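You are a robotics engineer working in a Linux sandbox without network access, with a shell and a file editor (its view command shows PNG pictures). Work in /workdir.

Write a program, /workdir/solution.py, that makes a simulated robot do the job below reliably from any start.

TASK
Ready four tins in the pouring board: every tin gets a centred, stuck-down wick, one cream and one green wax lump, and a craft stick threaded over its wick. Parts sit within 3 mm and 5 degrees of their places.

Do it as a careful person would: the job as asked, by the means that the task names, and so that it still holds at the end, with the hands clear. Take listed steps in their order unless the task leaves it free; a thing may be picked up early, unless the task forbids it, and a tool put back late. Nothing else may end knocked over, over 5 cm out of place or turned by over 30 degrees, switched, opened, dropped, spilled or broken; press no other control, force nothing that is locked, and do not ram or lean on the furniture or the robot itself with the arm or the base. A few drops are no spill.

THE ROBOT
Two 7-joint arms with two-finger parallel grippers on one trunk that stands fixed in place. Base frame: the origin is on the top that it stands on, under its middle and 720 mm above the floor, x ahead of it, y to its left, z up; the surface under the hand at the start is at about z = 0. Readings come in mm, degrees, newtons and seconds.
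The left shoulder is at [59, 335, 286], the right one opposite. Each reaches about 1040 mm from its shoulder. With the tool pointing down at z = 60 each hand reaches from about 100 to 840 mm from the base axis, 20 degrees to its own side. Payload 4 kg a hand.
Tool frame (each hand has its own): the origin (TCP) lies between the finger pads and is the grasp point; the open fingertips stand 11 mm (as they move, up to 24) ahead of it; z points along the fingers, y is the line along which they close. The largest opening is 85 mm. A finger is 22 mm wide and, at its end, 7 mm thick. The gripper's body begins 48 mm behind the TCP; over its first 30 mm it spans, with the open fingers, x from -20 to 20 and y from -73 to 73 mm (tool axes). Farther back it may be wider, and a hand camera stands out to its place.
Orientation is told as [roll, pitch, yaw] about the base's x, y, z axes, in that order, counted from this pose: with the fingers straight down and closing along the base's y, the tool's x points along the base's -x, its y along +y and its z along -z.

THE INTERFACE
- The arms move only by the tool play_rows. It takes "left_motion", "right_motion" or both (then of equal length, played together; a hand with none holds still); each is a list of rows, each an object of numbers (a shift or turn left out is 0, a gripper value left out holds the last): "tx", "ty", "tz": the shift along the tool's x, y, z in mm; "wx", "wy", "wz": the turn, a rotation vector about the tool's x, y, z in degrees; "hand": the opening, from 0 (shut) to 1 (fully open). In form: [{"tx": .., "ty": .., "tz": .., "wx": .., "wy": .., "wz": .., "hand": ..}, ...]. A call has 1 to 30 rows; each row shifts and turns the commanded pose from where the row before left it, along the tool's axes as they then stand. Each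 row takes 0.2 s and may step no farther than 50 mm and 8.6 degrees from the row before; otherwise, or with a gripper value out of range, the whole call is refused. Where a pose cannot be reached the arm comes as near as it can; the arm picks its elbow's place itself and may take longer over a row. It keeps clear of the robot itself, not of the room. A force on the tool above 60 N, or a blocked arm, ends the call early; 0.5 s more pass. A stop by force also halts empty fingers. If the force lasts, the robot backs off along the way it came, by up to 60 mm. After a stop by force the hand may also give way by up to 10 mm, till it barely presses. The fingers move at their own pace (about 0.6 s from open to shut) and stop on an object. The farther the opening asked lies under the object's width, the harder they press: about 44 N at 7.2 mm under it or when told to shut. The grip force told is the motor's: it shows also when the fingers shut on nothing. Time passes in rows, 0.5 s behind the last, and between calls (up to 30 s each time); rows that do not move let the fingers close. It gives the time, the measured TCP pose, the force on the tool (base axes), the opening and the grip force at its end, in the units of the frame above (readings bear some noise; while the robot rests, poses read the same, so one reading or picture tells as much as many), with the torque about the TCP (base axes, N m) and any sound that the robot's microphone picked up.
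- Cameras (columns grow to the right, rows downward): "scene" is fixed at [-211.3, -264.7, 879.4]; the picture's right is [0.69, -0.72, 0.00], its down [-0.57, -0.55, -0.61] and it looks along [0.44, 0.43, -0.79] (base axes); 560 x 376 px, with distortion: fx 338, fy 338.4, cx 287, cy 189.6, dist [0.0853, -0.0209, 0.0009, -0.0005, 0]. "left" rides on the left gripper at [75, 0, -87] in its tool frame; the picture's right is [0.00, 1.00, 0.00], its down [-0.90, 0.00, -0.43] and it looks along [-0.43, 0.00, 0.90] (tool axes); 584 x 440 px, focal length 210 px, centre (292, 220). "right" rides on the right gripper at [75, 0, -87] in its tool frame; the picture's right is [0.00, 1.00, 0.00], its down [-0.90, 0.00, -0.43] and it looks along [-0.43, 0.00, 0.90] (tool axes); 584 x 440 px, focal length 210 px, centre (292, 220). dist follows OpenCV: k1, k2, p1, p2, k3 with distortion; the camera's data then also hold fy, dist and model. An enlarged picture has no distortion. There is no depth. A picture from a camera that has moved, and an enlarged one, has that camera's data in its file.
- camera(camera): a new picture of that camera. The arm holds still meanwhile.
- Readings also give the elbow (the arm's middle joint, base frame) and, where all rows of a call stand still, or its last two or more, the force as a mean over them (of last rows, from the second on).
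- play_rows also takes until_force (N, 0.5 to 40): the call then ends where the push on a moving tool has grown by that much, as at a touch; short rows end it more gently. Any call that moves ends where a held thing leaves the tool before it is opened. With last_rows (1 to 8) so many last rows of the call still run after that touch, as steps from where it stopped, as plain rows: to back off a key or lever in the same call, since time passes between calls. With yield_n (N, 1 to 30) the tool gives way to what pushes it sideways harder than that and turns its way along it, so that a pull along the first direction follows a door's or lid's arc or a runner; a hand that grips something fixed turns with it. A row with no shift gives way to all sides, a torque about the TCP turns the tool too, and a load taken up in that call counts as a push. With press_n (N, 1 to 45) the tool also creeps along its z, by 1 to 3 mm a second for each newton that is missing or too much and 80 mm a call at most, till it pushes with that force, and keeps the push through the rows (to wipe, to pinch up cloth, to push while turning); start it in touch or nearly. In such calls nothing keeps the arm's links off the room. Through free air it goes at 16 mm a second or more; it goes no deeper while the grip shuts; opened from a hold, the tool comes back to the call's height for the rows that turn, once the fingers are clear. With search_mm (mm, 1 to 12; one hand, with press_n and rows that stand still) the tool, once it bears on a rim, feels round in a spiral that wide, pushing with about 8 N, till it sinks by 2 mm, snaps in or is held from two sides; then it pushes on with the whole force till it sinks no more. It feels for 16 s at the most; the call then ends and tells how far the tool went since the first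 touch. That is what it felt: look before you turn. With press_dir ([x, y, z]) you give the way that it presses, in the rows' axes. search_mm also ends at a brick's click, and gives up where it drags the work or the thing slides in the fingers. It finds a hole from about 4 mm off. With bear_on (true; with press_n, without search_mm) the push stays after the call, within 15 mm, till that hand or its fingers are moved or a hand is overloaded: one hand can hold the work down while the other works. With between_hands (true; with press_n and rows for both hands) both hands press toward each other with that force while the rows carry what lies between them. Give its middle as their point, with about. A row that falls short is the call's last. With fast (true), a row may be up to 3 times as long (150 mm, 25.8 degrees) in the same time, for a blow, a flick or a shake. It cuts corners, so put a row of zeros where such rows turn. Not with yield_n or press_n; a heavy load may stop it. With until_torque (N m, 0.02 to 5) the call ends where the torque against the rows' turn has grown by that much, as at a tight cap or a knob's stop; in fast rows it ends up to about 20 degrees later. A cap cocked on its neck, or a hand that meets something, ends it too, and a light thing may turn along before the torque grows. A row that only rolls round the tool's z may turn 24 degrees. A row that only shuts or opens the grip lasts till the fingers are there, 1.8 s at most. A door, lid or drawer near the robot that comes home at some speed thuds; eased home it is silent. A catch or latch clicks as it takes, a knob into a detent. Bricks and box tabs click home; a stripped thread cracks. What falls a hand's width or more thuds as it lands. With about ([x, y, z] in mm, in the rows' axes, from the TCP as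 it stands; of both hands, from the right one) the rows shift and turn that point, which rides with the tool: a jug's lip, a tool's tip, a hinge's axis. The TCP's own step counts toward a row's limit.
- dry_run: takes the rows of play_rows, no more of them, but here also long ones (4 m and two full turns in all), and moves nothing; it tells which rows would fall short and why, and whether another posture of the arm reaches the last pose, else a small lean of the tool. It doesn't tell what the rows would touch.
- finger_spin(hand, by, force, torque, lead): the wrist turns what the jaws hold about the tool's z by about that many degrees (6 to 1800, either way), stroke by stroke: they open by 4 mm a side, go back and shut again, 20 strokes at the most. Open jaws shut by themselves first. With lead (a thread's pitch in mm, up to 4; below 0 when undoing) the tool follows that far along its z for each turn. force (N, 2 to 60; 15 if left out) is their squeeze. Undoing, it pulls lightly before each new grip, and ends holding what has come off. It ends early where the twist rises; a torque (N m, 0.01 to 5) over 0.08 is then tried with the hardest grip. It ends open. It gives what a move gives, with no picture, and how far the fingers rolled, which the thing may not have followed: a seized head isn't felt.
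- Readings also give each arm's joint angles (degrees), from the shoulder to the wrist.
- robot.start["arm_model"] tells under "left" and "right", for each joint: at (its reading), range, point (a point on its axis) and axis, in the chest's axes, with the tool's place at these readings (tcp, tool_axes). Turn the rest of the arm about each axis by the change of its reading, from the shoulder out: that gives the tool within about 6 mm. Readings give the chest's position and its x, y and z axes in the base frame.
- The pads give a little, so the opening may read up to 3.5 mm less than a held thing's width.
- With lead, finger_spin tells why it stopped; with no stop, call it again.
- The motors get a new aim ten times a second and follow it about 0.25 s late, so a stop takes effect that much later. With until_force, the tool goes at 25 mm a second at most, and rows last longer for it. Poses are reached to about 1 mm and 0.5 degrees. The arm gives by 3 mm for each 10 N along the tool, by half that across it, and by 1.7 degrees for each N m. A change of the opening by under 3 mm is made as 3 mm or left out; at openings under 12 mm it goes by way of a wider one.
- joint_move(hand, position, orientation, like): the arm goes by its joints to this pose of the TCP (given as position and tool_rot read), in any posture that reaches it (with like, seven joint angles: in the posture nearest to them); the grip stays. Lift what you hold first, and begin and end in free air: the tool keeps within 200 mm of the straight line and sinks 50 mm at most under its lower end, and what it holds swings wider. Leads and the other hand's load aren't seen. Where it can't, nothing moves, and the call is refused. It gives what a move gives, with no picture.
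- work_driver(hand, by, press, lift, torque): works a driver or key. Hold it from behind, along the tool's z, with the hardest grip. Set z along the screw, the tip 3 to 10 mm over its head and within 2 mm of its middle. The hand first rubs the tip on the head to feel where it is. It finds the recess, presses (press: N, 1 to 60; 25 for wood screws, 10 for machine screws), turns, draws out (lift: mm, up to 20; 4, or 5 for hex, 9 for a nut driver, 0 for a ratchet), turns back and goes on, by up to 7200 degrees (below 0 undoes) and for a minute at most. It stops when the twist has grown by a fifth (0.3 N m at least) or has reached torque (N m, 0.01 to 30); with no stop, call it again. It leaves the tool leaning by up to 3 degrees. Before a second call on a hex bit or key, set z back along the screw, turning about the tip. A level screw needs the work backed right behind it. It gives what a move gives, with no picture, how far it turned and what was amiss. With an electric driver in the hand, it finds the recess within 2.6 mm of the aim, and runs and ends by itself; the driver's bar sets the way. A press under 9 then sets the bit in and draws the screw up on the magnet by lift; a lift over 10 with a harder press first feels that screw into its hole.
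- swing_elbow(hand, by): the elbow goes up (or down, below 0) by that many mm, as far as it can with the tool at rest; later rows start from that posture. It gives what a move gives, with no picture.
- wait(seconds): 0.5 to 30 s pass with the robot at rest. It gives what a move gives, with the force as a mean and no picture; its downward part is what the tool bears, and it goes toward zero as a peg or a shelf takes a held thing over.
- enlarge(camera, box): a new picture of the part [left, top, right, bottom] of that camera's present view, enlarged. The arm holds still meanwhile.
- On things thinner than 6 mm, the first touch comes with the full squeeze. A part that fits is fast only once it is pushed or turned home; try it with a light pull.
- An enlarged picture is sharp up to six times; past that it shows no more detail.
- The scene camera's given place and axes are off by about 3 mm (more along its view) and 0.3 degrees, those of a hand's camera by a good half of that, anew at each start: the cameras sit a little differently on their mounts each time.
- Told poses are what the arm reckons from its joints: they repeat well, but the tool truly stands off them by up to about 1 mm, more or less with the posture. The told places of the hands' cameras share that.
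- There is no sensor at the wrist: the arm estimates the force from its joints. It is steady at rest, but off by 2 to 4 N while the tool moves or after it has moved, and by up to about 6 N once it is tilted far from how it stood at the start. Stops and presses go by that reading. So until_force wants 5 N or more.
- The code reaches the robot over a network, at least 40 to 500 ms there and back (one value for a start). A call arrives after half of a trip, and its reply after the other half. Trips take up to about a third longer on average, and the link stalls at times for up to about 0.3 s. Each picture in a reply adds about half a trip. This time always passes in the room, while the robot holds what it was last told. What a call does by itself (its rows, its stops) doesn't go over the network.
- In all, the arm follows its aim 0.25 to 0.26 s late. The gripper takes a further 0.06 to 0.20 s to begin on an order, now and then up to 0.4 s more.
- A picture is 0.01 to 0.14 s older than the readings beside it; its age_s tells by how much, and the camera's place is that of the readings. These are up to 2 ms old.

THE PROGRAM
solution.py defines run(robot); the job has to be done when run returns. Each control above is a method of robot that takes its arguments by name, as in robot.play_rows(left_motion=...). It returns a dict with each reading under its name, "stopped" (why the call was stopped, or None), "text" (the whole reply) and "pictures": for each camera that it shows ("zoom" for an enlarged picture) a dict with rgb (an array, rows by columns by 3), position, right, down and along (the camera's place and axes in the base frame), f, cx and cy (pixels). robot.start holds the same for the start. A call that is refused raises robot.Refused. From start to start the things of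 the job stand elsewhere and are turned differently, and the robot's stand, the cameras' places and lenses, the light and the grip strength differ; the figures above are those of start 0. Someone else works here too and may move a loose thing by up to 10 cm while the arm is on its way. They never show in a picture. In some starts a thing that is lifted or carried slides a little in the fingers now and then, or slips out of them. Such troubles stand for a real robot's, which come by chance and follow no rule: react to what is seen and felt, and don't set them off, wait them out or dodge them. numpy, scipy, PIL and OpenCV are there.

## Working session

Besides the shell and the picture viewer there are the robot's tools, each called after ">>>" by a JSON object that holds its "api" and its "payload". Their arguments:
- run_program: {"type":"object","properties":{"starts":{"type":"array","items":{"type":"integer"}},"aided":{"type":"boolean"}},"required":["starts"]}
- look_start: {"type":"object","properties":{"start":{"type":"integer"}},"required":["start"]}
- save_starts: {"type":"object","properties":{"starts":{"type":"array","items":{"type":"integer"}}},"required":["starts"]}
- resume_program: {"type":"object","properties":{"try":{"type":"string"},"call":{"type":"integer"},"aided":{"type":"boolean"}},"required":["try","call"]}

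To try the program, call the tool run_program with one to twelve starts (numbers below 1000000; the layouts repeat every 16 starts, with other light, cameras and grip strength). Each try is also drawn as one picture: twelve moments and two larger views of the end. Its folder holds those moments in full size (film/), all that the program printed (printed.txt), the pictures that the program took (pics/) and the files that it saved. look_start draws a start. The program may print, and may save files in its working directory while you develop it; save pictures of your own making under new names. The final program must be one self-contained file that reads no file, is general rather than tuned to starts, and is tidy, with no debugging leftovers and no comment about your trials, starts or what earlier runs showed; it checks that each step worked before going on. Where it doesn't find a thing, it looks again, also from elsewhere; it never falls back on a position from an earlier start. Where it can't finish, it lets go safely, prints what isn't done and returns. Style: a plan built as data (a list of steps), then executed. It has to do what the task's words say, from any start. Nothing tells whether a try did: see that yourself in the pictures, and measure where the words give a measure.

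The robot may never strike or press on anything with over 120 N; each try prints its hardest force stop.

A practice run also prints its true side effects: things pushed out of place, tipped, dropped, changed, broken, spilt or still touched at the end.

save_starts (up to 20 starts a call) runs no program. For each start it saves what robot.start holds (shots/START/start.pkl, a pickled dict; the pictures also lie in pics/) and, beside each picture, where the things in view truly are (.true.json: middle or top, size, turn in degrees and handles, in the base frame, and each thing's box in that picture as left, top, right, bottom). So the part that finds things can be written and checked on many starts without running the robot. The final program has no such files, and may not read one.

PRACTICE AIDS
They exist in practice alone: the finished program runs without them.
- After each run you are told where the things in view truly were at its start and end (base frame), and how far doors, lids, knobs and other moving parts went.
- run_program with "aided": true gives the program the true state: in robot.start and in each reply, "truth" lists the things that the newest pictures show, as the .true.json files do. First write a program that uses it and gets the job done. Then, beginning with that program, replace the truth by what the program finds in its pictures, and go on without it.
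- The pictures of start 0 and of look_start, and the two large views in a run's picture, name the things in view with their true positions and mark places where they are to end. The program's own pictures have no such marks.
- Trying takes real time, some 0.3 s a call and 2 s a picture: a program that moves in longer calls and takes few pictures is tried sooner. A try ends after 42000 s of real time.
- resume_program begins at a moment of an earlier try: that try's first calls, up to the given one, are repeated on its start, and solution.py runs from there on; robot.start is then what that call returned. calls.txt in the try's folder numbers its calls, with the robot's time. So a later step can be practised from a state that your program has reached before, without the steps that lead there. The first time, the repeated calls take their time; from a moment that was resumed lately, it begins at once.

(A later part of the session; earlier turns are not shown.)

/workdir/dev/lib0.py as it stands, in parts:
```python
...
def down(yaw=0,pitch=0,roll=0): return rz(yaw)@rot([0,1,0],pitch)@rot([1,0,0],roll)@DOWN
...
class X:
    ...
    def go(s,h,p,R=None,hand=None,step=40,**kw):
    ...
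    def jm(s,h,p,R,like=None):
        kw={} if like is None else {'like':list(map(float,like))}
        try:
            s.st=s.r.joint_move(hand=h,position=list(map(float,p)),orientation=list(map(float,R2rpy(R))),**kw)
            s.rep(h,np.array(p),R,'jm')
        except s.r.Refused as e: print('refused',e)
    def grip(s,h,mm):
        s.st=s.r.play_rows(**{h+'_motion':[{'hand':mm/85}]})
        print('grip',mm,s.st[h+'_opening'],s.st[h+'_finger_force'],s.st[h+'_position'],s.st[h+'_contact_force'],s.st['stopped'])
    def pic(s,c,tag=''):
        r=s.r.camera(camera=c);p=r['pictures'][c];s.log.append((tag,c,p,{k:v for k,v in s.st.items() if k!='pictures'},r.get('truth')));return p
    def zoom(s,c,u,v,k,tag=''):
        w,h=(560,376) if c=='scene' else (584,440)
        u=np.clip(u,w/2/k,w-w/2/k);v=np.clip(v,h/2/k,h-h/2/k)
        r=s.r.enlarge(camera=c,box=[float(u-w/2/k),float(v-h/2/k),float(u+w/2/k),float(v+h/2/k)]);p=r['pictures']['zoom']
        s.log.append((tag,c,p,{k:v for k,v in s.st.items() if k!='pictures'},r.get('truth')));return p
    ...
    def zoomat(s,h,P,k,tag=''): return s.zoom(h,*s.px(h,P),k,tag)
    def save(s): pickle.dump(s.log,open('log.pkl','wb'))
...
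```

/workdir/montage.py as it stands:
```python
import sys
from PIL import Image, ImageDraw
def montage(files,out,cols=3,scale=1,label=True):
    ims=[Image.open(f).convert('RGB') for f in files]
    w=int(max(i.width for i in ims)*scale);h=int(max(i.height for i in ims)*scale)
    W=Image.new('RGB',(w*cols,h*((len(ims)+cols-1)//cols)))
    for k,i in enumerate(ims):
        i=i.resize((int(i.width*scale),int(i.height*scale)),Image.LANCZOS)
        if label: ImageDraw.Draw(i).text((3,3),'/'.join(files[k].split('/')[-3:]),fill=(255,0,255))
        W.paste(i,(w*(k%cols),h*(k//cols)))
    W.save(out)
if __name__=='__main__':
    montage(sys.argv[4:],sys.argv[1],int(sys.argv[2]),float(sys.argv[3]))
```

>>> {"api": "run_program", "payload": {"starts": [4], "aided": true}}

```text
start 4: the program ran to its end; ended at 76 s after 53 calls; force stops 0; side effects: none; picture: runs/006_start4/film.png
truly, at the start (base frame, mm): pouring board middle [268.0, 118.0, 9.0], turned 30.0 degrees; sticky-footed wick middle [240.0, -114.0, 37.0], turned 5.0 degrees; soy wax lump middle [501.0, 192.0, 9.0], turned 107.0 degrees; green wax lump middle [303.0, 642.0, 9.0], turned -104.0 degrees; drilled craft stick middle [469.0, -144.0, 15.0], turned -119.0 degrees; small gold tin middle [461.0, 376.0, 20.0], turned 91.0 degrees; sticky-footed wick middle [244.0, -159.0, 37.0], turned 5.0 degrees; soy wax lump middle [154.0, 672.0, 9.0], turned -15.0 degrees; green wax lump middle [458.0, 446.0, 9.0], turned -68.0 degrees; drilled craft stick middle [445.0, -186.0, 15.0], turned -119.0 degrees; small gold tin middle [271.0, 369.0, 20.0], turned 113.0 degrees; sticky-footed wick middle [247.0, -205.0, 37.0], turned 5.0 degrees; soy wax lump middle [376.0, 551.0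, 15.0], turned -92.0 degrees; green wax lump middle [450.0, 311.0, 9.0], turned 58.0 degrees; drilled craft stick middle [422.0, -228.0, 15.0], turned -119.0 degrees; small gold tin middle [427.0, 622.0, 20.0], turned -131.0 degrees
truly, at the end (base frame, mm): pouring board middle [268.0, 118.0, 9.0], turned 30.0 degrees; sticky-footed wick middle [240.0, -114.0, 37.0], turned 5.0 degrees; soy wax lump middle [501.0, 192.0, 9.0], turned 107.0 degrees; green wax lump middle [303.0, 642.0, 9.0], turned -104.0 degrees; drilled craft stick middle [469.0, -144.0, 15.0], turned -119.0 degrees; small gold tin middle [461.0, 376.0, 20.0], turned 91.0 degrees; sticky-footed wick middle [244.0, -159.0, 37.0], turned 5.0 degrees; soy wax lump middle [154.0, 672.0, 9.0], turned -15.0 degrees; green wax lump middle [458.0, 446.0, 9.0], turned -68.0 degrees; drilled craft stick middle [445.0, -186.0, 15.0], turned -119.0 degrees; small gold tin middle [271.0, 369.0, 20.0], turned 113.0 degrees; sticky-footed wick middle [247.0, -205.0, 37.0], turned 5.0 degrees; soy wax lump middle [376.0, 551.0, 15.0], turned -92.0 degrees; green wax lump middle [450.0, 311.0, 9.0], turned 58.0 degrees; drilled craft stick middle [422.0, -228.0, 15.0], turned -119.0 degrees; small gold tin middle [427.0, 622.0, 20.0], turned -131.0 degrees
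] [379.9, 280.4, 149.4] [0.2, 0.5, -119.9] [-0.9, 0.3, -0.4] 1.1 1.0 None
{'tz': 50, 'hand': 0.18823529411764706} 2 d [  0.5   1.  -99.2] [380.4, 281.4, 50.2] [0.0, 0.7, -119.8] [0.4, -0.2, -0.8] 1.8 1.3 None
{'tz': 2} 20 d [  0.1  -0.5 -25.9] [380.5, 280.9, 24.3] [0.0, 0.6, -119.8] [0.1, 0.8, 1.1] 3.8 2.8 stopped in row 15 (left hand): the force on the tool changed by as much as was asked; the commanded pose now lies on the row's line, as far along as the tool got
time: 61.8
left_position: [380.5, 280.9, 24.3]
left_tool_rot: [0.0, 0.6, -119.8]
left_contact_force: [0.1, 0.8, 1.1]
left_torque: [-0.16, -0.09, 0.23]
left_opening: 15.7
left_finger_force: 0.1
left_joint angles: [3.9, 34.2, -6.9, 129.6, 15.7, 16.8, -84.9]
left_elbow: [295.9, 319.0, 634.0]
right_position: [401.0, -249.5, 329.8]
right_tool_rot: [0.0, 0.0, 0.1]
right_contact_force: [-0.8, 0.1, 0.6]
right_torque: [-0.23, -0.01, 0.12]
right_opening: 85.1
right_finger_force: 0.1
right_joint angles: [20.9, 5.7, 8.8, 96.3, -0.9, 78.1, 168.2]
right_elbow: [102.2, -319.9, 704.0]
left joints allow a turn about the tool's z of: [320.0, -180.0]
chest position: [-0.1, 0.0, 285.8]
chest axes: [[1.0, 0.0, 0.0], [0.0, 1.0, 0.0], [0.0, 0.0, 1.0]]
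head pan, tilt: [20.7, 61.4]
stopped in row 15 (left hand): the force on the tool changed by as much as was asked; the commanded pose now lies on the row's line, as far along as the tool got
{} 3 d [0.1 0.  0. ] [380.6, 280.9, 24.3] [0.0, 0.6, -119.8] [0.1, 0.7, 0.8] 1.5 1.5 None
{'tz': -1} 1 d [-0.2  0.3  1.2] [380.4, 281.2, 25.5] [0.0, 0.7, -119.8] [0.4, 0.2, 1.3] 1.0 0.8 None
{'tz': -1} 1 d [0.2 0.  1. ] [380.6, 281.2, 26.5] [0.0, 0.7, -119.8] [-0.4, -0.6, 0.2] 1.0 0.8 None
{'tz': -1} 1 d [ 0.1 -0.2  0.9] [380.7, 281.0, 27.4] [0.0, 0.7, -119.8] [-0.3, 0.5, 0.1] 1.0 0.7 None
{'tz': 1} 3 d [-0.3  0.3 -1. ] [380.4, 281.3, 26.4] [0.0, 0.7, -119.8] [0.2, 1.1, -0.7] 1.5 1.2 None
{'tz': 1} 3 d [-0.2 -0.2 -1. ] [380.2, 281.1, 25.4] [0.0, 0.7, -119.8] [0.3, -0.5, -0.7] 1.5 1.3 None
{'tz': 1} 3 d [ 0.3 -0.1 -1. ] [380.5, 281.0, 24.4] [0.0, 0.7, -119.8] [-0.9, -1.1, 0.1] 1.4 1.1 None
{'tz': 1} 3 d [0.1 0.  0. ] [380.6, 281.0, 24.4] [0.0, 0.6, -119.8] [-1.3, -1.0, 2.8] 1.5 1.3 None
{'tz': 1} 3 d [0. 0. 0.] [380.6, 281.0, 24.4] [0.0, 0.6, -119.8] [-1.8, -1.0, 5.3] 1.4 1.2 None
{'tz': 1} 3 d [ 0.   0.1 -0.1] [380.6, 281.1, 24.3] [0.0, 0.5, -119.8] [-2.3, -1.0, 8.0] 1.4 1.6 None
{'tz': -30} 1 d [ 0.3 -0.2 27.5] [380.9, 280.9, 51.8] [0.1, 0.7, -119.8] [-0.2, -0.2, -0.2] 1.1 0.9 None
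```

```bash
cd /workdir; D=$(ls -d runs/* | tail -1); head -50 $D/printed.txt
```

```text
go right [ 400. -250.  330.] err [0.1 0.  0.2] [ 0.   0.  -0.1] q [20.9, 5.5, 8.9, 96.4, -0.9, 78.1, 168.2] F [-0.6, 0.9, 0.5] op 85.1 0.1 t 2.9 None
jm left [400 250 150] err [-0.2 -0.1 -0.5] [-0.   0.1  0.1] q [22.8, 18.2, 12.2, 118.3, -5.3, 44.1, -97.2] F [0.4, -1.2, 0.7] op 85.1 0.0 t 6.6 None
2.565037488937378
jm left [400 250 150] err [ 0.2  0.1 -0.3] [-0.   0.1  0. ] q [22.7, 18.2, 12.2, 118.2, -5.4, 44.1, -97.2] F [0.4, -1.2, 0.8] op 85.1 0.1 t 7.7 None
1.0554707050323486
jm left [400 260 150] err [0.3 0.  0.4] [-0.1 -0.   0. ] q [17.6, 17.7, 7.8, 118.4, -3.4, 44.0, -97.8] F [0.2, -1.0, -0.4] op 85.1 0.0 t 8.9 None
0.838346004486084
jm left [300 600 150] err [-0.6  0.  -0.2] [ 0.3 -0.1 -0.3] q [-22.7, 21.3, 34.1, 116.7, -16.5, 46.8, -113.8] F [-0.5, -0.6, 1.0] op 85.1 0.0 t 11.8 None
1.9530127048492432
jm left [380 280 150] err [-0.1 -0.8  0.4] [ 0.1  0.3 -0. ] q [-4.5, 16.4, -16.6, 121.7, 7.2, 42.9, -76.7] F [-0.4, -0.6, -0.4] op 85.1 0.1 t 15.2 None
2.7039642333984375
{} 1 d [ 0.   0.4 -0.3] [379.9, 279.6, 150.1] [-0.1, 0.2, -119.9] [-0.4, -0.5, -0.4] 1.2 0.8 None
{} 3 d [0.  0.  0.1] [379.9, 279.6, 150.2] [-0.1, 0.2, -119.9] [-0.4, -0.6, -0.4] 1.4 0.9 None
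{'tx': 0.3} 1 d [ 0.   0.  -0.1] [379.9, 279.6, 150.1] [-0.1, 0.2, -119.9] [-0.4, -0.6, -0.4] 1.0 1.0 None
{'tx': 0.3} 1 d [0.7 1.6 0.3] [380.6, 281.2, 150.4] [-0.1, 0.2, -119.8] [0.0, 0.6, -0.5] 1.1 0.8 None
{'tx': 0.3} 1 d [-0.1 -0.1 -0.1] [380.5, 281.1, 150.3] [-0.1, 0.2, -119.9] [0.0, 0.5, -0.5] 1.0 0.8 None
{'tx': 0.3} 1 d [0. 0. 0.] [380.5, 281.1, 150.3] [-0.1, 0.2, -119.9] [0.1, 0.6, -0.5] 1.0 0.8 None
{'tx': -0.3} 1 d [0. 0. 0.] [380.5, 281.1, 150.3] [-0.1, 0.2, -119.9] [0.0, 0.5, -0.5] 1.0 0.8 None
{'tx': -0.3} 1 d [0. 0. 0.] [380.5, 281.1, 150.3] [-0.1, 0.2, -119.9] [0.1, 0.5, -0.5] 1.1 1.0 None
{'tx': -0.3} 1 d [ 0.4 -0.9  0. ] [380.9, 280.2, 150.3] [-0.1, 0.2, -119.8] [0.4, -1.0, -0.4] 1.1 0.7 None
{'tx': -0.3} 1 d [-1.2 -0.5 -0.2] [379.7, 279.7, 150.1] [-0.1, 0.2, -119.9] [-0.2, -1.4, 0.1] 1.0 0.8 None
{'ty': 1} 1 d [1.1 0.3 0.4] [380.8, 280.0, 150.5] [-0.1, 0.2, -119.9] [0.3, -1.3, 0.1] 1.0 0.8 None
{'ty': 1} 1 d [ 0.3 -0.7 -0.5] [381.1, 279.3, 150.0] [-0.1, 0.2, -119.9] [0.4, -0.2, 0.0] 1.1 0.8 None
{'ty': 1} 1 d [ 1.5 -0.9 -0.1] [382.6, 278.4, 149.9] [-0.1, 0.2, -119.9] [-0.8, 0.3, 0.1] 1.0 1.0 None
{'ty': -1} 3 d [-0.7  1.  -0.1] [381.9, 279.4, 149.8] [-0.1, 0.2, -119.9] [-0.6, 0.9, -0.6] 1.4 1.0 None
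{'ty': -1} 3 d [-0.8 -0.3  0.1] [381.1, 279.1, 149.9] [-0.1, 0.2, -119.9] [0.8, 1.5, -0.7] 1.4 1.1 None
{'ty': -1} 3 d [-1.3  0.7  0.1] [379.8, 279.8, 150.0] [-0.1, 0.2, -119.9] [-0.1, 0.1, -0.3] 1.4 1.1 None
{'wy': 0.3} 1 d [0. 0. 0.] [379.8, 279.8, 150.0] [-0.1, 0.2, -119.9] [0.0, 0.1, -0.2] 1.1 0.9 None
{'wy': 0.3} 1 d [-0.2  0.  -0.2] [379.6, 279.8, 149.8] [0.2, 0.5, -119.8] [-0.8, 0.4, -0.6] 1.0 0.7 None
{'tz': 30} 1 d [  0.9   0.3 -29.6] [380.5, 280.1, 120.2] [0.2, 0.5, -119.9] [0.1, 0.0, 0.2] 1.0 0.8 None
{} 1 d [-0.3 -0.1  0.1] [380.2, 280.0, 120.3] [0.2, 0.6, -119.9] [0.0, 0.0, 0.2] 1.0 0.7 None
{'tz': -30} 1 d [-0.9  0.2 30.3] [379.3, 280.2, 150.6] [0.3, 0.6, -119.8] [-0.3, 0.9, 1.0] 1.0 0.7 None
{} 1 d [ 0.2 -0.1 -0.7] [379.5, 280.1, 149.9] [0.2, 0.5, -119.9] [-1.0, 1.3, 0.5] 1.1 1.0 None
{'tz': 30} 1 d [  0.9  -0.2 -30.1] [380.4, 279.9, 119.8] [0.1, 0.5, -119.9] [-0.6, -0.2, 0.3] 1.0 0.7 None
{} 1 d [-0.3  0.   0. ] [380.1, 279.9, 119.8] [0.2, 0.6, -119.9] [-0.8, -0.8, 0.0] 1.0 0.9 None
{'tz': -30} 1 d [-0.9  0.1 30.6] [379.2, 280.0, 150.4] [0.3, 0.6, -119.9] [0.0, 0.3, -0.2] 1.2 0.8 None
{} 1 d [ 0.3  0.3 -0.5] [379.5, 280.3, 149.9] [0.2, 0.5, -119.9] [-0.3, 0.3, 0.3] 1.0 0.7 None
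{'tz': 5} 6 d [  0.8   0.  -29.6] [380.3, 280.3, 120.3] [0.2, 0.5, -119.9] [-1.2, -0.3, -1.5] 2.1 1.7 None
{} 1 d [ 0.   0.  -0.2] [380.3, 280.3, 120.1] [0.2, 0.6, -119.9] [-0.6, -0.2, -1.9] 1.0 0.8 None
{'tz': -5} 6 d [-0.5 -0.5 29.9] [379.8, 279.8, 150.0] [0.2, 0.6, -119.9] [0.2, -0.5, 0.2] 2.0 1.7 None
{} 1 d [ 0.   0.  -0.4] [379.8, 279.8, 149.6] [0.2, 0.5, -119.9] [0.2, -0.4, 0.1] 1.0 1.0 None
{'tz': 5} 6 d [  0.5   0.3 -29.5] [380.3, 280.1, 120.1] [0.2, 0.5, -119.9] [-0.4, -0.6, 0.4] 2.1 1.4 None
{} 1 d [0.  0.1 0.3] [380.3, 280.2, 120.4] [0.2, 0.6, -119.9] [-0.4, -0.6, 0.4] 1.1 0.8 None
{'tz': -5} 6 d [-0.5  0.1 29.3] [379.8, 280.3, 149.7] [0.2, 0.6, -119.9] [-1.0, 0.4, -0.3] 2.0 1.4 None
{} 1 d [ 0.1  0.1 -0.3] [379.9, 280.4, 149.4] [0.2, 0.5, -119.9] [-0.9, 0.3, -0.4] 1.1 1.0 None
{'tz': 50, 'hand': 0.18823529411764706} 2 d [  0.5   1.  -99.2] [380.4, 281.4, 50.2] [0.0, 0.7, -119.8] [0.4, -0.2, -0.8] 1.8 1.3 None
{'tz': 2} 20 d [  0.1  -0.5 -25.9] [380.5, 280.9, 24.3] [0.0, 0.6, -119.8] [0.1, 0.8, 1.1] 3.8 2.8 stopped in row 15 (left hand): the force on the tool changed by as much as was asked; the commanded pose now lies on the row's line, as far along as the tool got
time: 61.8
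left_position: [380.5, 280.9, 24.3]
left_tool_rot: [0.0, 0.6, -119.8]
```

```bash
cd /workdir
cat > dev/e4.py <<'E'
def run(robot):
    x=X(robot);L='left';Rr='right'
    def rows(rs,**kw):
        t0=x.st['time'];p0=np.array(x.st['left_position'])
        x.st=robot.play_rows(left_motion=rs,**kw);print(rs[0],len(rs),x.st['left_position'],x.st['left_contact_force'],x.st['left_opening'],x.st['left_finger_force'],x.st['stopped'],[(k,v) for k,v in x.st.items() if not k.startswith(('left','right','chest','stopped','te','ti','tr','pic','head'))])
    def tr(n,p):
        for t in x.st['truth']:
            if n in t['name'] and np.linalg.norm(np.array(t['centre'][:2])-p[:2])<35: print('   T',t)
    def J(p,y): x.jm(L,p,down(y),like=[20,30,0,100,0,50,-80])
    x.go(Rr,[500,-400,330],down(0))
    J([461,376,130],-90);x.zoomat(L,[461,376,30],4);J([461,376,44],-90);x.grip(L,50);rows([{'tz':-40}]*2);x.pic(L);x.zoom(L,292,255,2.6);tr('tin',np.array([461,376]))
    c=np.array([367.2,174.2])
    J([*c,90],-150);x.pic(L);x.zoom(L,292,220,2);J([*c,70],-150)
    rows([{'tz':2}]*12,until_force=6);tr('tin',c);x.grip(L,75);rows([{'tz':-45}]*2);tr('tin',c);x.zoomat(L,[*c,40],3)
    w=np.array([240,-114])
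    J([*w,150],-90);x.grip(L,25);x.zoomat(L,[*w,30],5);J([*w,62],-90);x.zoomat(L,[*w,40],2.5);x.grip(L,0);x.zoomat(L,[*w,40],2.5)
    for k in range(5): rows([{'tz':-1},{},{}]);tr('wick',w)
    rows([{'tz':-45}]*2);tr('wick',w);x.pic(L);x.zoom(L,292,230,6)
    J([*c,140],-90);x.zoom(L,292,200,3);J([*c,80],-90);x.zoom(L,292,230,3)
    rows([{'tz':1.5}]*12,until_force=6);tr('wick',c)
    for k in range(4): rows([{'tz':1},{},{}]);tr('wick',c)
    rows([{'tz':-4}]);rows([{'tz':-4}]);tr('wick',c);tr('tin',c);x.zoom(L,292,230,3);tr('wick',c);tr('tin',c);rows([{'tz':4}])
    x.grip(L,14);rows([{'tz':-45}]*2);x.zoomat(L,[*c,50],3);tr('wick',c)
    x.save()
E
cat dev/lib0.py dev/e4.py > solution.py
```

```text
(no output)
```

>>> {"api": "run_program", "payload": {"starts": [4], "aided": true}}

```text
start 4: the program ran to its end; ended at 67 s after 47 calls; force stops 0; side effects: none; picture: runs/007_start4/film.png
truly, at the start (base frame, mm): pouring board middle [268.0, 118.0, 9.0], turned 30.0 degrees; sticky-footed wick middle [240.0, -114.0, 37.0], turned 5.0 degrees; soy wax lump middle [501.0, 192.0, 9.0], turned 107.0 degrees; green wax lump middle [303.0, 642.0, 9.0], turned -104.0 degrees; drilled craft stick middle [469.0, -144.0, 15.0], turned -119.0 degrees; small gold tin middle [461.0, 376.0, 20.0], turned 91.0 degrees; sticky-footed wick middle [244.0, -159.0, 37.0], turned 5.0 degrees; soy wax lump middle [154.0, 672.0, 9.0], turned -15.0 degrees; green wax lump middle [458.0, 446.0, 9.0], turned -68.0 degrees; drilled craft stick middle [445.0, -186.0, 15.0], turned -119.0 degrees; small gold tin middle [271.0, 369.0, 20.0], turned 113.0 degrees; sticky-footed wick middle [247.0, -205.0, 37.0], turned 5.0 degrees; soy wax lump middle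 [376.0, 551.0, 15.0], turned -92.0 degrees; green wax lump middle [450.0, 311.0, 9.0], turned 58.0 degrees; drilled craft stick middle [422.0, -228.0, 15.0], turned -119.0 degrees; small gold tin middle [427.0, 622.0, 20.0], turned -131.0 degrees
truly, at the end (base frame, mm): pouring board middle [268.0, 118.0, 9.0], turned 29.0 degrees; sticky-footed wick middle [367.0, 175.0, 51.0], turned 7.0 degrees; drilled craft stick middle [469.0, -144.0, 15.0], turned -119.0 degrees; small gold tin middle [368.0, 174.0, 35.0], turned 31.0 degrees; sticky-footed wick middle [244.0, -159.0, 37.0], turned 4.0 degrees; soy wax lump middle [154.0, 672.0, 9.0], turned -15.0 degrees; green wax lump middle [458.0, 446.0, 9.0], turned -68.0 degrees; drilled craft stick middle [445.0, -186.0, 15.0], turned -119.0 degrees; small gold tin middle [271.0, 369.0, 20.0], turned 113.0 degrees; sticky-footed wick middle [247.0, -205.0, 37.0], turned 4.0 degrees; green wax lump middle [450.0, 311.0, 9.0], turned 58.0 degrees; drilled craft stick middle [422.0, -228.0, 15.0], turned -119.0 degrees; sticky-footed wick middle [251.0, -251.0, 37.0], turned 4.0 degrees; soy wax lump middle [339.0, 405.0, 9.0], turned 168.0 degrees; green wax lump middle [174.0, 330.0, 9.0], turned 45.0 degrees; drilled craft stick middle [399.0, -270.0, 15.0], turned -119.0 degrees
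.7] F [-1.5, -1.5, -0.8] op 2.4 36.7 t 49.3 None
jm left [367.2 174.2  80. ] err [-0.2  0.5 -0.4] [ 0.1 -0.2  0.1] q [38.8, 26.9, 16.4, 124.3, -14.9, 30.6, -101.1] F [-0.4, 0.2, -0.3] op 2.4 36.5 t 51.4 None
{'tz': 1.5} 12 [367.2, 174.2, 76.2] [-0.2, 0.3, 0.9] 2.4 36.5 stopped in row 5 (left hand): the force on the tool changed by as much as was asked; the commanded pose now lies on the row's line, as far along as the tool got []
   T {'name': 'sticky-footed wick', 'centre': [367.0, 175.0, 51.0], 'size': [15.0, 15.0, 67.0], 'yaw': 6.0, 'tilt': 0, 'foot_top_z': [18.0, 85.0]}
{'tz': 1} 3 [367.3, 174.1, 76.2] [-0.5, 0.4, 3.3] 2.4 36.6 None []
   T {'name': 'sticky-footed wick', 'centre': [367.0, 175.0, 51.0], 'size': [15.0, 15.0, 67.0], 'yaw': 6.0, 'tilt': 0, 'foot_top_z': [18.0, 85.0]}
{'tz': 1} 3 [367.4, 174.1, 76.1] [-1.1, 0.7, 6.0] 2.4 36.8 None []
   T {'name': 'sticky-footed wick', 'centre': [367.0, 175.0, 51.0], 'size': [15.0, 15.0, 67.0], 'yaw': 6.0, 'tilt': 0, 'foot_top_z': [18.0, 85.0]}
{'tz': 1} 3 [367.4, 174.1, 76.1] [-1.6, 0.9, 8.5] 2.4 36.8 None []
   T {'name': 'sticky-footed wick', 'centre': [368.0, 175.0, 51.0], 'size': [15.0, 15.0, 67.0], 'yaw': 6.0, 'tilt': 0, 'foot_top_z': [18.0, 85.0]}
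{'tz': 1} 3 [367.5, 174.1, 76.1] [-2.0, 1.2, 11.0] 2.4 36.6 None []
   T {'name': 'sticky-footed wick', 'centre': [368.0, 175.0, 51.0], 'size': [15.0, 15.0, 67.0], 'yaw': 6.0, 'tilt': 0, 'foot_top_z': [18.0, 85.0]}
{'tz': -4} 1 [367.4, 174.1, 76.1] [-0.3, 0.3, 1.1] 2.4 36.2 None []
{'tz': -4} 1 [367.3, 174.4, 80.8] [-0.6, 0.3, 0.3] 2.4 36.7 None []
   T {'name': 'sticky-footed wick', 'centre': [367.0, 175.0, 56.0], 'size': [15.0, 15.0, 67.0], 'yaw': 6.0, 'tilt': 0, 'foot_top_z': [22.0, 89.0]}
   T {'name': 'small gold tin', 'centre': [368.0, 174.0, 35.0], 'size': [59.0, 59.0, 40.0], 'yaw': 31.0, 'tilt': 0, 'foot_top_z': [14.0, 55.0]}
   T {'name': 'sticky-footed wick', 'centre': [367.0, 175.0, 56.0], 'size': [15.0, 15.0, 67.0], 'yaw': 6.0, 'tilt': 0, 'foot_top_z': [22.0, 89.0]}
   T {'name': 'small gold tin', 'centre': [368.0, 174.0, 35.0], 'size': [59.0, 59.0, 40.0], 'yaw': 31.0, 'tilt': 0, 'foot_top_z': [14.0, 55.0]}
{'tz': 4} 1 [367.3, 174.3, 76.1] [-1.0, 0.6, 0.4] 2.4 36.6 None []
grip 14 14.1 0.1 [367.3, 174.3, 76.2] [-1.1, 0.6, 0.4] None
{'tz': -45} 2 [367.2, 174.4, 166.5] [0.2, 0.5, -0.2] 14.1 0.0 None []
   T {'name': 'sticky-footed wick', 'centre': [367.0, 175.0, 51.0], 'size': [15.0, 15.0, 67.0], 'yaw': 7.0, 'tilt': 0, 'foot_top_z': [18.0, 85.0]}
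```

```bash
cd /workdir; D=$(ls -d runs/* | tail -1); head -36 $D/printed.txt | cut -c1-200;  F=$(ls $D/pics/*.png | grep -v 000_); python3 montage.py pics/m.png 5 0.65 $F
```

```text
go right [ 500. -400.  330.] err [-0.1  0.1  0.5] [-0.2  0.  -0.1] q [-35.9, 23.6, -41.2, 78.4, 15.2, 83.6, 175.5] F [0.3, -0.1, -0.7] op 85.1 0.1 t 3.4 None
jm left [461 376 130] err [-0.5  0.1  0.1] [0.  0.  0.1] q [3.7, 26.0, 14.2, 110.2, -8.8, 44.8, -74.5] F [-1.3, -0.1, 1.2] op 85.1 0.1 t 8.2 None
jm left [461 376  44] err [-0.1  0.  -0.7] [0.1 0.  0.1] q [3.8, 36.5, 14.9, 114.6, -17.2, 31.1, -66.7] F [-0.2, 0.1, 0.4] op 85.1 0.2 t 10.5 None
grip 50 58.9 42.1 [461.2, 375.8, 44.8] [-1.0, 0.4, 3.2] None
{'tz': -40} 2 [460.8, 376.5, 123.6] [1.0, -1.1, -0.5] 58.9 42.3 None []
   T {'name': 'small gold tin', 'centre': [461.0, 376.0, 99.0], 'size': [59.0, 59.0, 40.0], 'yaw': 91.0, 'tilt': 0, 'foot_top_z': [79.0, 119.0]}
jm left [367.2 174.2  90. ] err [-0.4  0.1 -0.1] [-0.  -0.2 -0.1] q [21.4, 25.5, -6.7, 122.8, 5.2, 32.0, -62.0] F [-0.5, -0.1, 0.4] op 58.9 42.8 t 17.5 None
jm left [367.2 174.2  70. ] err [ 0.  -0.1  0.3] [ 0.1 -0.2 -0.1] q [22.1, 28.3, -6.0, 123.8, 5.7, 28.3, -62.5] F [0.3, 1.2, 1.3] op 58.9 42.5 t 19.7 None
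{'tz': 2} 12 [367.6, 174.4, 59.3] [-0.9, 1.1, 1.4] 58.9 42.5 stopped in row 8 (left hand): the force on the tool changed by as much as was asked; the commanded pose now lies on the row's line, as far 
   T {'name': 'small gold tin', 'centre': [368.0, 174.0, 35.0], 'size': [59.0, 59.0, 40.0], 'yaw': 31.0, 'tilt': 0, 'foot_top_z': [15.0, 55.0]}
grip 75 75.5 0.0 [367.7, 174.2, 59.3] [-0.2, 0.3, 0.9] None
{'tz': -45} 2 [367.3, 174.7, 149.8] [1.5, -1.2, 0.0] 75.5 0.0 None []
   T {'name': 'small gold tin', 'centre': [368.0, 174.0, 35.0], 'size': [59.0, 59.0, 40.0], 'yaw': 31.0, 'tilt': 0, 'foot_top_z': [15.0, 55.0]}
jm left [ 240 -114  150] err [ 0.  -0.5 -0.2] [-0.   0.1  0. ] q [81.2, 32.9, 20.7, 93.9, -13.4, 55.8, -146.0] F [0.1, 0.7, -1.2] op 75.5 0.0 t 30.6 None
grip 25 24.8 0.1 [240.0, -114.6, 149.7] [0.2, 0.6, -1.1] None
jm left [ 240 -114   62] err [ 0.3  0.1 -0.5] [-0.   0.1  0. ] q [80.1, 41.1, 19.2, 98.9, -18.3, 43.3, -141.8] F [-0.3, -0.4, -0.7] op 24.8 0.0 t 34.4 None
grip 0 2.4 36.8 [240.3, -114.0, 62.0] [-0.4, -0.4, -0.7] None
{'tz': -1} 3 [240.3, -114.1, 63.3] [-0.6, -0.6, -0.9] 2.4 37.1 None []
   T {'name': 'sticky-footed wick', 'centre': [240.0, -114.0, 38.0], 'size': [15.0, 15.0, 67.0], 'yaw': 5.0, 'tilt': 0, 'foot_top_z': [5.0, 72.0]}
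{'tz': -1} 3 [240.0, -113.9, 64.0] [-0.7, 0.2, -0.8] 2.4 36.8 None []
   T {'name': 'sticky-footed wick', 'centre': [240.0, -114.0, 39.0], 'size': [15.0, 15.0, 67.0], 'yaw': 5.0, 'tilt': 0, 'foot_top_z': [6.0, 73.0]}
{'tz': -1} 3 [240.4, -113.9, 65.0] [-0.5, -0.4, -1.2] 2.4 36.5 None []
   T {'name': 'sticky-footed wick', 'centre': [240.0, -113.0, 40.0], 'size': [15.0, 15.0, 67.0], 'yaw': 5.0, 'tilt': 0, 'foot_top_z': [7.0, 74.0]}
{'tz': -1} 3 [240.3, -114.0, 65.9] [-0.9, 0.1, -0.3] 2.4 36.7 None []
   T {'name': 'sticky-footed wick', 'centre': [240.0, -113.0, 41.0], 'size': [15.0, 15.0, 67.0], 'yaw': 5.0, 'tilt': 0, 'foot_top_z': [8.0, 75.0]}
{'tz': -1} 3 [240.3, -114.0, 66.9] [-0.4, -0.6, -0.6] 2.4 36.7 None []
   T {'name': 'sticky-footed wick', 'centre': [240.0, -113.0, 42.0], 'size': [15.0, 15.0, 67.0], 'yaw': 5.0, 'tilt': 0, 'foot_top_z': [8.0, 75.0]}
{'tz': -45} 2 [240.1, -113.7, 157.5] [0.2, -0.9, -1.3] 2.4 36.6 None []
   T {'name': 'sticky-footed wick', 'centre': [240.0, -113.0, 132.0], 'size': [15.0, 15.0, 67.0], 'yaw': 5.0, 'tilt': 0, 'foot_top_z': [99.0, 166.0]}
jm left [367.2 174.2 140. ] err [-0.5  0.1 -0.4] [ 0.  -0.2  0.1] q [43.9, 19.2, 22.1, 120.3, -10.9, 42.3, -104.7] F [-1.5, -1.5, -0.8] op 2.4 36.7 t 49.3 None
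jm left [367.2 174.2  80. ] err [-0.2  0.5 -0.4] [ 0.1 -0.2  0.1] q [38.8, 26.9, 16.4, 124.3, -14.9, 30.6, -101.1] F [-0.4, 0.2, -0.3] op 2.4 36.5 t 51.4 None
{'tz': 1.5} 12 [367.2, 174.2, 76.2] [-0.2, 0.3, 0.9] 2.4 36.5 stopped in row 5 (left hand): the force on the tool changed by as much as was asked; the commanded pose now lies on the row's line, as far
   T {'name': 'sticky-footed wick', 'centre': [367.0, 175.0, 51.0], 'size': [15.0, 15.0, 67.0], 'yaw': 6.0, 'tilt': 0, 'foot_top_z': [18.0, 85.0]}
{'tz': 1} 3 [367.3, 174.1, 76.2] [-0.5, 0.4, 3.3] 2.4 36.6 None []
   T {'name': 'sticky-footed wick', 'centre': [367.0, 175.0, 51.0], 'size': [15.0, 15.0, 67.0], 'yaw': 6.0, 'tilt': 0, 'foot_top_z': [18.0, 85.0]}
{'tz': 1} 3 [367.4, 174.1, 76.1] [-1.1, 0.7, 6.0] 2.4 36.8 None []
```

View /workdir/pics/m.png

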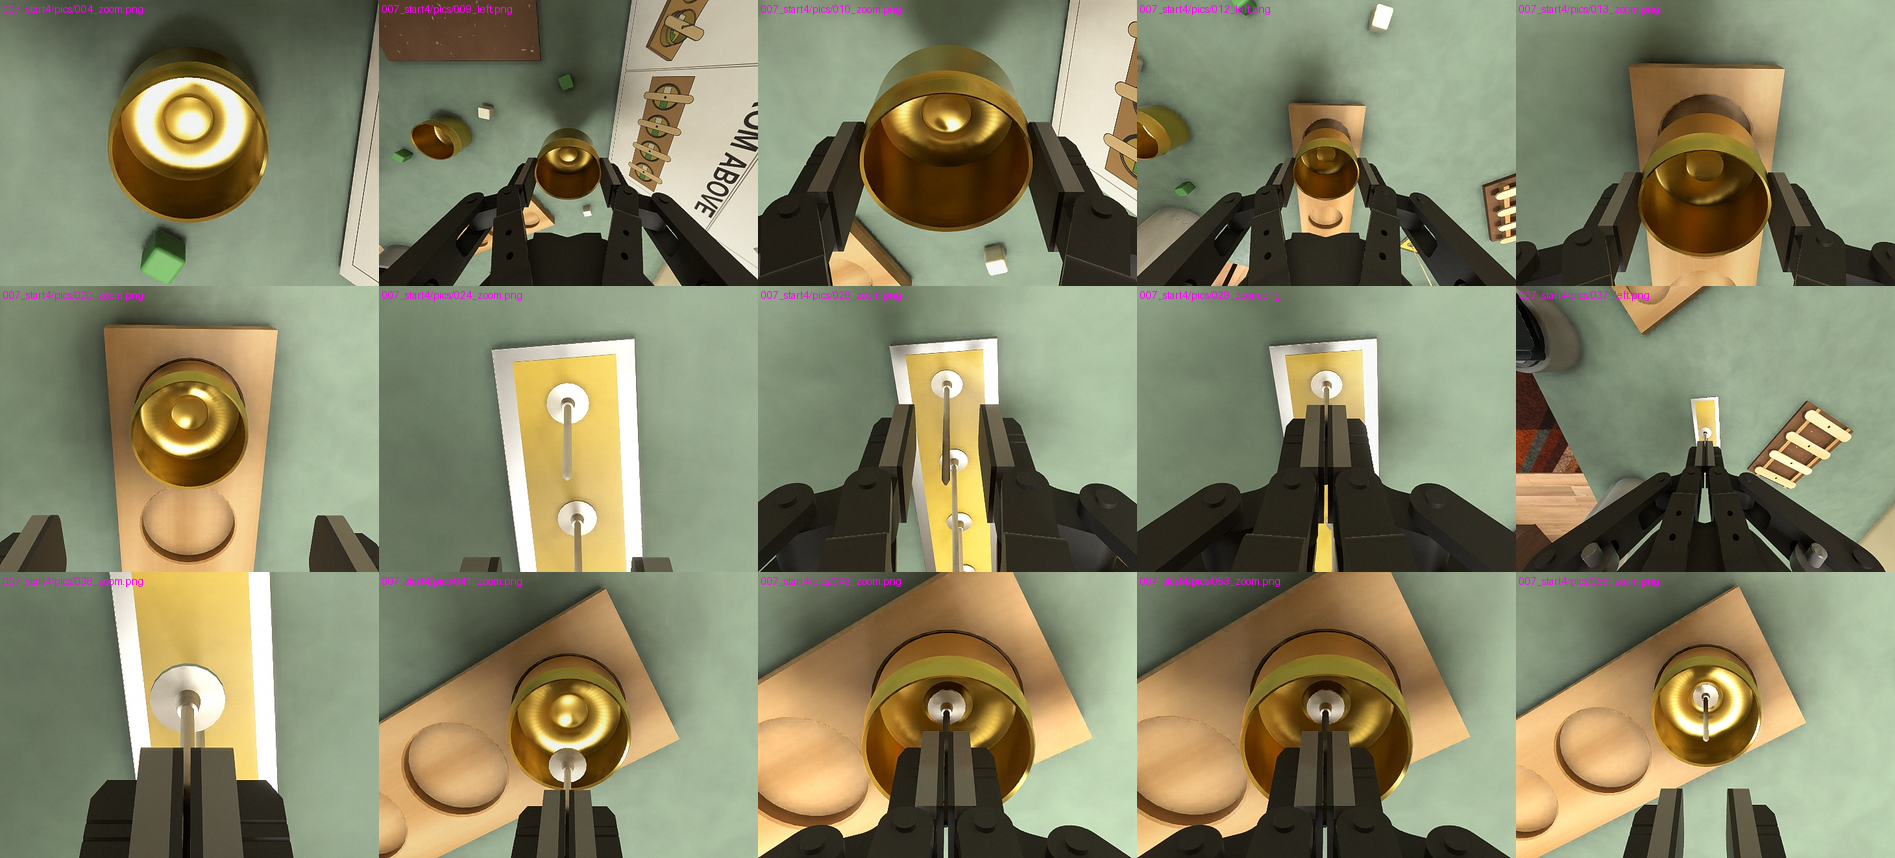

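```bash
cd /workdir; cat > dev/e5.py <<'E'
def run(robot):
    x=X(robot);L='left';Rr='right'
    x.rep=lambda *a:None
    def rows(rs,**kw):
        x.st=robot.play_rows(left_motion=rs,**kw);print(rs[0],len(rs),x.st['left_position'],x.st['left_contact_force'],x.st['left_opening'],x.st['left_finger_force'],(x.st['stopped'] or '')[:20],[(k,v) for k,v in x.st.items() if not k.startswith(('left','right','chest','stopped','te','ti','tr','pic','head'))])
    def tr(n,p):
        for t in x.st['truth']:
            if n in t['name'] and np.linalg.norm(np.array(t['centre'][:2])-p[:2])<35: print('   T',n,t['centre'],t['yaw'],t['tilt'],t['foot_top_z'])
    def J(p,y): x.jm(L,p,down(y),like=[20,30,0,100,0,50,-80])
    x.go(Rr,[500,-400,330],down(0))
    J([461,376,130],-90);J([461,376,44],-90);x.grip(L,50);rows([{'tz':-40}]*2)
    c=np.array([367.2,174.2])
    J([*c,90],-150);J([*c,70],-150);x.pic(L)
    rows([{'tz':2}]*12,until_force=6);tr('tin',c)
    for k in range(12):
        rows([{'tz':1.5},{},{}]);tr('tin',c)
        if x.st['left_contact_force'][2]>35:break
    rows([{'tz':-x.st['left_contact_force'][2]/2.6}])
    x.grip(L,75);rows([{'tz':-45}]*2);tr('tin',c);x.zoomat(L,[*c,40],3)
    w=np.array([240,-114])
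    J([*w,150],-90);x.grip(L,25);J([*w,62],-90);x.grip(L,0)
    rows([{'tz':-45}]*2)
    J([*c,140],-90);x.zoom(L,292,200,3);J([*c,80],-90)
    rows([{'tz':1.5}]*12,until_force=6);tr('wick',c)
    for d in (2,6,9,13):
        rows([{'tz':d/2},{'tz':d/2},{},{},{},{}]);tr('wick',c)
        rows([{'tz':-d}]);rows([{'tz':-1},{},{}]);rows([{'tz':-2},{},{}]);tr('wick',c);tr('tin',c);rows([{'tz':3}])
    x.grip(L,14);rows([{'tz':-45}]*2);x.zoomat(L,[*c,50],3);tr('wick',c)
    x.save()
E
cat dev/lib0.py dev/e5.py > solution.py
```

```text
(no output)
```

>>> {"api": "run_program", "payload": {"starts": [4], "aided": true}}

```text
start 4: the program ran to its end; ended at 94 s after 57 calls; force stops 0; side effects: none; picture: runs/008_start4/film.png
truly, at the start (base frame, mm): pouring board middle [268.0, 118.0, 9.0], turned 30.0 degrees; sticky-footed wick middle [240.0, -114.0, 37.0], turned 5.0 degrees; soy wax lump middle [501.0, 192.0, 9.0], turned 107.0 degrees; green wax lump middle [303.0, 642.0, 9.0], turned -104.0 degrees; drilled craft stick middle [469.0, -144.0, 15.0], turned -119.0 degrees; small gold tin middle [461.0, 376.0, 20.0], turned 91.0 degrees; sticky-footed wick middle [244.0, -159.0, 37.0], turned 5.0 degrees; soy wax lump middle [154.0, 672.0, 9.0], turned -15.0 degrees; green wax lump middle [458.0, 446.0, 9.0], turned -68.0 degrees; drilled craft stick middle [445.0, -186.0, 15.0], turned -119.0 degrees; small gold tin middle [271.0, 369.0, 20.0], turned 113.0 degrees; sticky-footed wick middle [247.0, -205.0, 37.0], turned 5.0 degrees; soy wax lump middle [376.0, 551.0, 15.0], turned -92.0 degrees; green wax lump middle [450.0, 311.0, 9.0], turned 58.0 degrees; drilled craft stick middle [422.0, -228.0, 15.0], turned -119.0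 degrees; small gold tin middle [427.0, 622.0, 20.0], turned -131.0 degrees
truly, at the end (base frame, mm): pouring board middle [268.0, 117.0, 9.0], turned 30.0 degrees; sticky-footed wick middle [240.0, -115.0, 37.0], turned 21.0 degrees; soy wax lump middle [501.0, 192.0, 9.0], turned 107.0 degrees; drilled craft stick middle [469.0, -144.0, 15.0], turned -119.0 degrees; small gold tin middle [367.0, 174.0, 34.0], turned 31.0 degrees; sticky-footed wick middle [244.0, -159.0, 37.0], turned 5.0 degrees; soy wax lump middle [154.0, 672.0, 9.0], turned -15.0 degrees; green wax lump middle [458.0, 446.0, 9.0], turned -68.0 degrees; drilled craft stick middle [445.0, -186.0, 15.0], turned -119.0 degrees; small gold tin middle [271.0, 369.0, 20.0], turned 113.0 degrees; sticky-footed wick middle [247.0, -205.0, 37.0], turned 5.0 degrees; green wax lump middle [450.0, 311.0, 9.0], turned 58.0 degrees; drilled craft stick middle [422.0, -228.0, 15.0], turned -119.0 degrees; sticky-footed wick middle [251.0, -251.0, 37.0], turned 5.0 degrees; soy wax lump middle [339.0, 405.0, 9.0], turned 168.0 degrees; green wax lump middle [174.0, 330.0, 9.0], turned 45.0 degrees
 [367.5, 173.9, 51.2] [-2.2, 2.9, 19.8] 58.9 42.3  []
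   T tin [368.0, 174.0, 34.0] 31.0 0 [14.0, 54.0]
{'tz': 1.5} 3 [367.4, 174.3, 49.4] [-1.9, 3.1, 18.4] 58.9 42.5  []
   T tin [368.0, 174.0, 34.0] 31.0 0 [14.0, 54.0]
{'tz': 1.5} 3 [367.6, 174.1, 48.3] [-2.4, 2.3, 17.6] 58.9 42.3  []
   T tin [368.0, 174.0, 34.0] 31.0 0 [14.0, 54.0]
{'tz': -6.769230769230769} 1 [367.5, 174.0, 48.3] [0.8, 1.1, 2.7] 58.9 41.9  []
grip 75 75.5 0.0 [367.3, 174.0, 48.3] [-1.2, -0.4, -0.5] None
{'tz': -45} 2 [367.1, 173.8, 138.5] [-0.6, 0.1, -0.2] 75.5 0.1  []
   T tin [367.0, 174.0, 34.0] 31.0 0 [14.0, 54.0]
grip 25 24.8 0.0 [239.9, -114.1, 150.1] [-0.2, -0.1, 0.1] None
grip 0 2.4 36.7 [240.0, -113.9, 61.8] [-0.6, 0.4, 0.0] None
{'tz': -45} 2 [239.9, -113.9, 151.9] [-0.8, 0.8, -0.5] 0.0 34.3 stopped in row 2 (le []
{'tz': 1.5} 12 [367.5, 174.4, 62.3] [0.7, -0.9, 0.5] 0.0 34.6  []
{'tz': 1.0} 6 [367.6, 174.5, 59.9] [-1.2, -0.6, 0.0] 0.0 34.4  []
{'tz': -2} 1 [367.4, 174.4, 62.3] [-1.4, -0.3, 0.4] 0.0 34.9  []
{'tz': -1} 3 [367.6, 174.3, 63.2] [-0.6, 0.0, -0.6] 0.0 34.5  []
{'tz': -2} 3 [367.6, 174.1, 65.0] [-0.6, 0.4, 0.7] 0.0 34.4  []
   T tin [367.0, 174.0, 34.0] 31.0 0 [14.0, 54.0]
{'tz': 3} 1 [367.6, 174.4, 62.3] [-0.6, 0.5, -0.6] 0.0 34.6  []
{'tz': 3.0} 6 [367.6, 174.0, 56.3] [-0.5, -0.9, -0.4] 0.0 34.4  []
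{'tz': -6} 1 [367.0, 174.3, 61.8] [-0.9, -0.8, 0.0] 0.0 34.7  []
{'tz': -1} 3 [367.1, 174.3, 62.8] [0.0, -1.3, 0.0] 0.0 34.4  []
{'tz': -2} 3 [367.4, 174.3, 64.8] [-0.1, 0.3, 0.3] 0.0 35.1  []
   T tin [367.0, 174.0, 34.0] 31.0 0 [14.0, 54.0]
{'tz': 3} 1 [367.5, 174.1, 62.1] [0.2, 0.3, 0.9] 0.0 34.4  []
{'tz': 4.5} 6 [367.0, 174.5, 53.0] [0.8, -0.4, 0.0] 0.0 34.7  []
{'tz': -9} 1 [367.2, 174.5, 61.9] [-0.2, -0.8, 0.4] 0.0 34.8  []
{'tz': -1} 3 [367.0, 174.2, 63.3] [-0.2, -1.3, -0.1] 0.0 34.1  []
{'tz': -2} 3 [367.1, 174.2, 65.0] [0.1, -1.1, -0.3] 0.0 34.1  []
   T tin [367.0, 174.0, 34.0] 31.0 0 [14.0, 54.0]
{'tz': 3} 1 [367.5, 174.4, 62.4] [-0.5, 0.5, -0.5] 0.0 34.4  []
{'tz': 6.5} 6 [367.6, 174.2, 49.0] [0.0, -0.8, 0.9] 0.0 34.7  []
{'tz': -13} 1 [367.0, 173.4, 62.3] [-0.5, 0.6, -0.5] 0.0 34.2  []
{'tz': -1} 3 [367.4, 173.7, 63.0] [-1.5, 0.3, -0.6] 0.0 34.6  []
{'tz': -2} 3 [367.4, 173.7, 64.9] [-0.5, 0.4, -0.5] 0.0 34.4  []
   T tin [367.0, 174.0, 34.0] 31.0 0 [14.0, 54.0]
{'tz': 3} 1 [367.4, 174.4, 62.5] [-1.7, -0.5, -1.1] 0.0 34.3  []
grip 14 14.1 0.0 [367.3, 174.3, 62.5] [-1.6, -0.6, -1.1] None
{'tz': -45} 2 [367.4, 174.8, 152.2] [-0.8, -1.6, 0.0] 14.1 0.1  []
```

```bash
cd /workdir; D=$(ls -d runs/* | tail -1); head -46 $D/printed.txt | cut -c1-200
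```

```text
grip 50 58.9 42.4 [461.1, 375.9, 44.3] [-1.3, 0.0, 1.5] None
{'tz': -40} 2 [461.1, 376.5, 124.5] [0.2, -1.4, -0.4] 58.9 42.5  []
{'tz': 2} 12 [367.1, 174.3, 58.7] [-0.9, 2.2, 1.2] 58.9 41.8 stopped in row 9 (le []
   T tin [367.0, 174.0, 35.0] 31.0 0 [14.0, 55.0]
{'tz': 1.5} 3 [367.3, 174.2, 58.7] [-1.5, 2.8, 4.1] 58.9 42.2  []
   T tin [368.0, 174.0, 35.0] 31.0 0 [14.0, 55.0]
{'tz': 1.5} 3 [367.3, 174.2, 58.6] [-2.4, 2.3, 8.2] 58.9 42.3  []
   T tin [368.0, 174.0, 34.0] 31.0 0 [14.0, 55.0]
{'tz': 1.5} 3 [367.3, 174.2, 58.6] [-2.4, 2.5, 10.1] 58.9 42.3  []
   T tin [368.0, 174.0, 34.0] 31.0 0 [14.0, 55.0]
{'tz': 1.5} 3 [367.4, 174.2, 58.5] [-3.4, 3.0, 16.0] 58.9 42.6  []
   T tin [368.0, 174.0, 34.0] 31.0 0 [14.0, 55.0]
{'tz': 1.5} 3 [367.4, 174.2, 58.4] [-4.0, 3.3, 18.4] 58.9 42.0  []
   T tin [368.0, 174.0, 34.0] 31.0 0 [14.0, 54.0]
{'tz': 1.5} 3 [367.6, 174.2, 56.9] [-4.3, 3.4, 17.1] 58.9 42.9  []
   T tin [368.0, 174.0, 34.0] 31.0 0 [14.0, 54.0]
{'tz': 1.5} 3 [367.7, 174.3, 55.5] [-3.9, 4.0, 17.4] 58.9 42.1  []
   T tin [368.0, 174.0, 34.0] 31.0 0 [14.0, 54.0]
{'tz': 1.5} 3 [367.8, 174.2, 54.3] [-1.8, 4.2, 18.7] 58.9 42.0  []
   T tin [368.0, 174.0, 34.0] 31.0 0 [14.0, 54.0]
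{'tz': 1.5} 3 [367.9, 174.2, 52.3] [-1.8, 2.9, 17.7] 58.9 42.1  []
   T tin [368.0, 174.0, 34.0] 31.0 0 [14.0, 54.0]
{'tz': 1.5} 3 [367.5, 173.9, 51.2] [-2.2, 2.9, 19.8] 58.9 42.3  []
   T tin [368.0, 174.0, 34.0] 31.0 0 [14.0, 54.0]
{'tz': 1.5} 3 [367.4, 174.3, 49.4] [-1.9, 3.1, 18.4] 58.9 42.5  []
   T tin [368.0, 174.0, 34.0] 31.0 0 [14.0, 54.0]
{'tz': 1.5} 3 [367.6, 174.1, 48.3] [-2.4, 2.3, 17.6] 58.9 42.3  []
   T tin [368.0, 174.0, 34.0] 31.0 0 [14.0, 54.0]
{'tz': -6.769230769230769} 1 [367.5, 174.0, 48.3] [0.8, 1.1, 2.7] 58.9 41.9  []
grip 75 75.5 0.0 [367.3, 174.0, 48.3] [-1.2, -0.4, -0.5] None
{'tz': -45} 2 [367.1, 173.8, 138.5] [-0.6, 0.1, -0.2] 75.5 0.1  []
   T tin [367.0, 174.0, 34.0] 31.0 0 [14.0, 54.0]
grip 25 24.8 0.0 [239.9, -114.1, 150.1] [-0.2, -0.1, 0.1] None
grip 0 2.4 36.7 [240.0, -113.9, 61.8] [-0.6, 0.4, 0.0] None
{'tz': -45} 2 [239.9, -113.9, 151.9] [-0.8, 0.8, -0.5] 0.0 34.3 stopped in row 2 (le []
{'tz': 1.5} 12 [367.5, 174.4, 62.3] [0.7, -0.9, 0.5] 0.0 34.6  []
{'tz': 1.0} 6 [367.6, 174.5, 59.9] [-1.2, -0.6, 0.0] 0.0 34.4  []
{'tz': -2} 1 [367.4, 174.4, 62.3] [-1.4, -0.3, 0.4] 0.0 34.9  []
{'tz': -1} 3 [367.6, 174.3, 63.2] [-0.6, 0.0, -0.6] 0.0 34.5  []
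{'tz': -2} 3 [367.6, 174.1, 65.0] [-0.6, 0.4, 0.7] 0.0 34.4  []
   T tin [367.0, 174.0, 34.0] 31.0 0 [14.0, 54.0]
{'tz': 3} 1 [367.6, 174.4, 62.3] [-0.6, 0.5, -0.6] 0.0 34.6  []
{'tz': 3.0} 6 [367.6, 174.0, 56.3] [-0.5, -0.9, -0.4] 0.0 34.4  []
{'tz': -6} 1 [367.0, 174.3, 61.8] [-0.9, -0.8, 0.0] 0.0 34.7  []
{'tz': -1} 3 [367.1, 174.3, 62.8] [0.0, -1.3, 0.0] 0.0 34.4  []
{'tz': -2} 3 [367.4, 174.3, 64.8] [-0.1, 0.3, 0.3] 0.0 35.1  []
```

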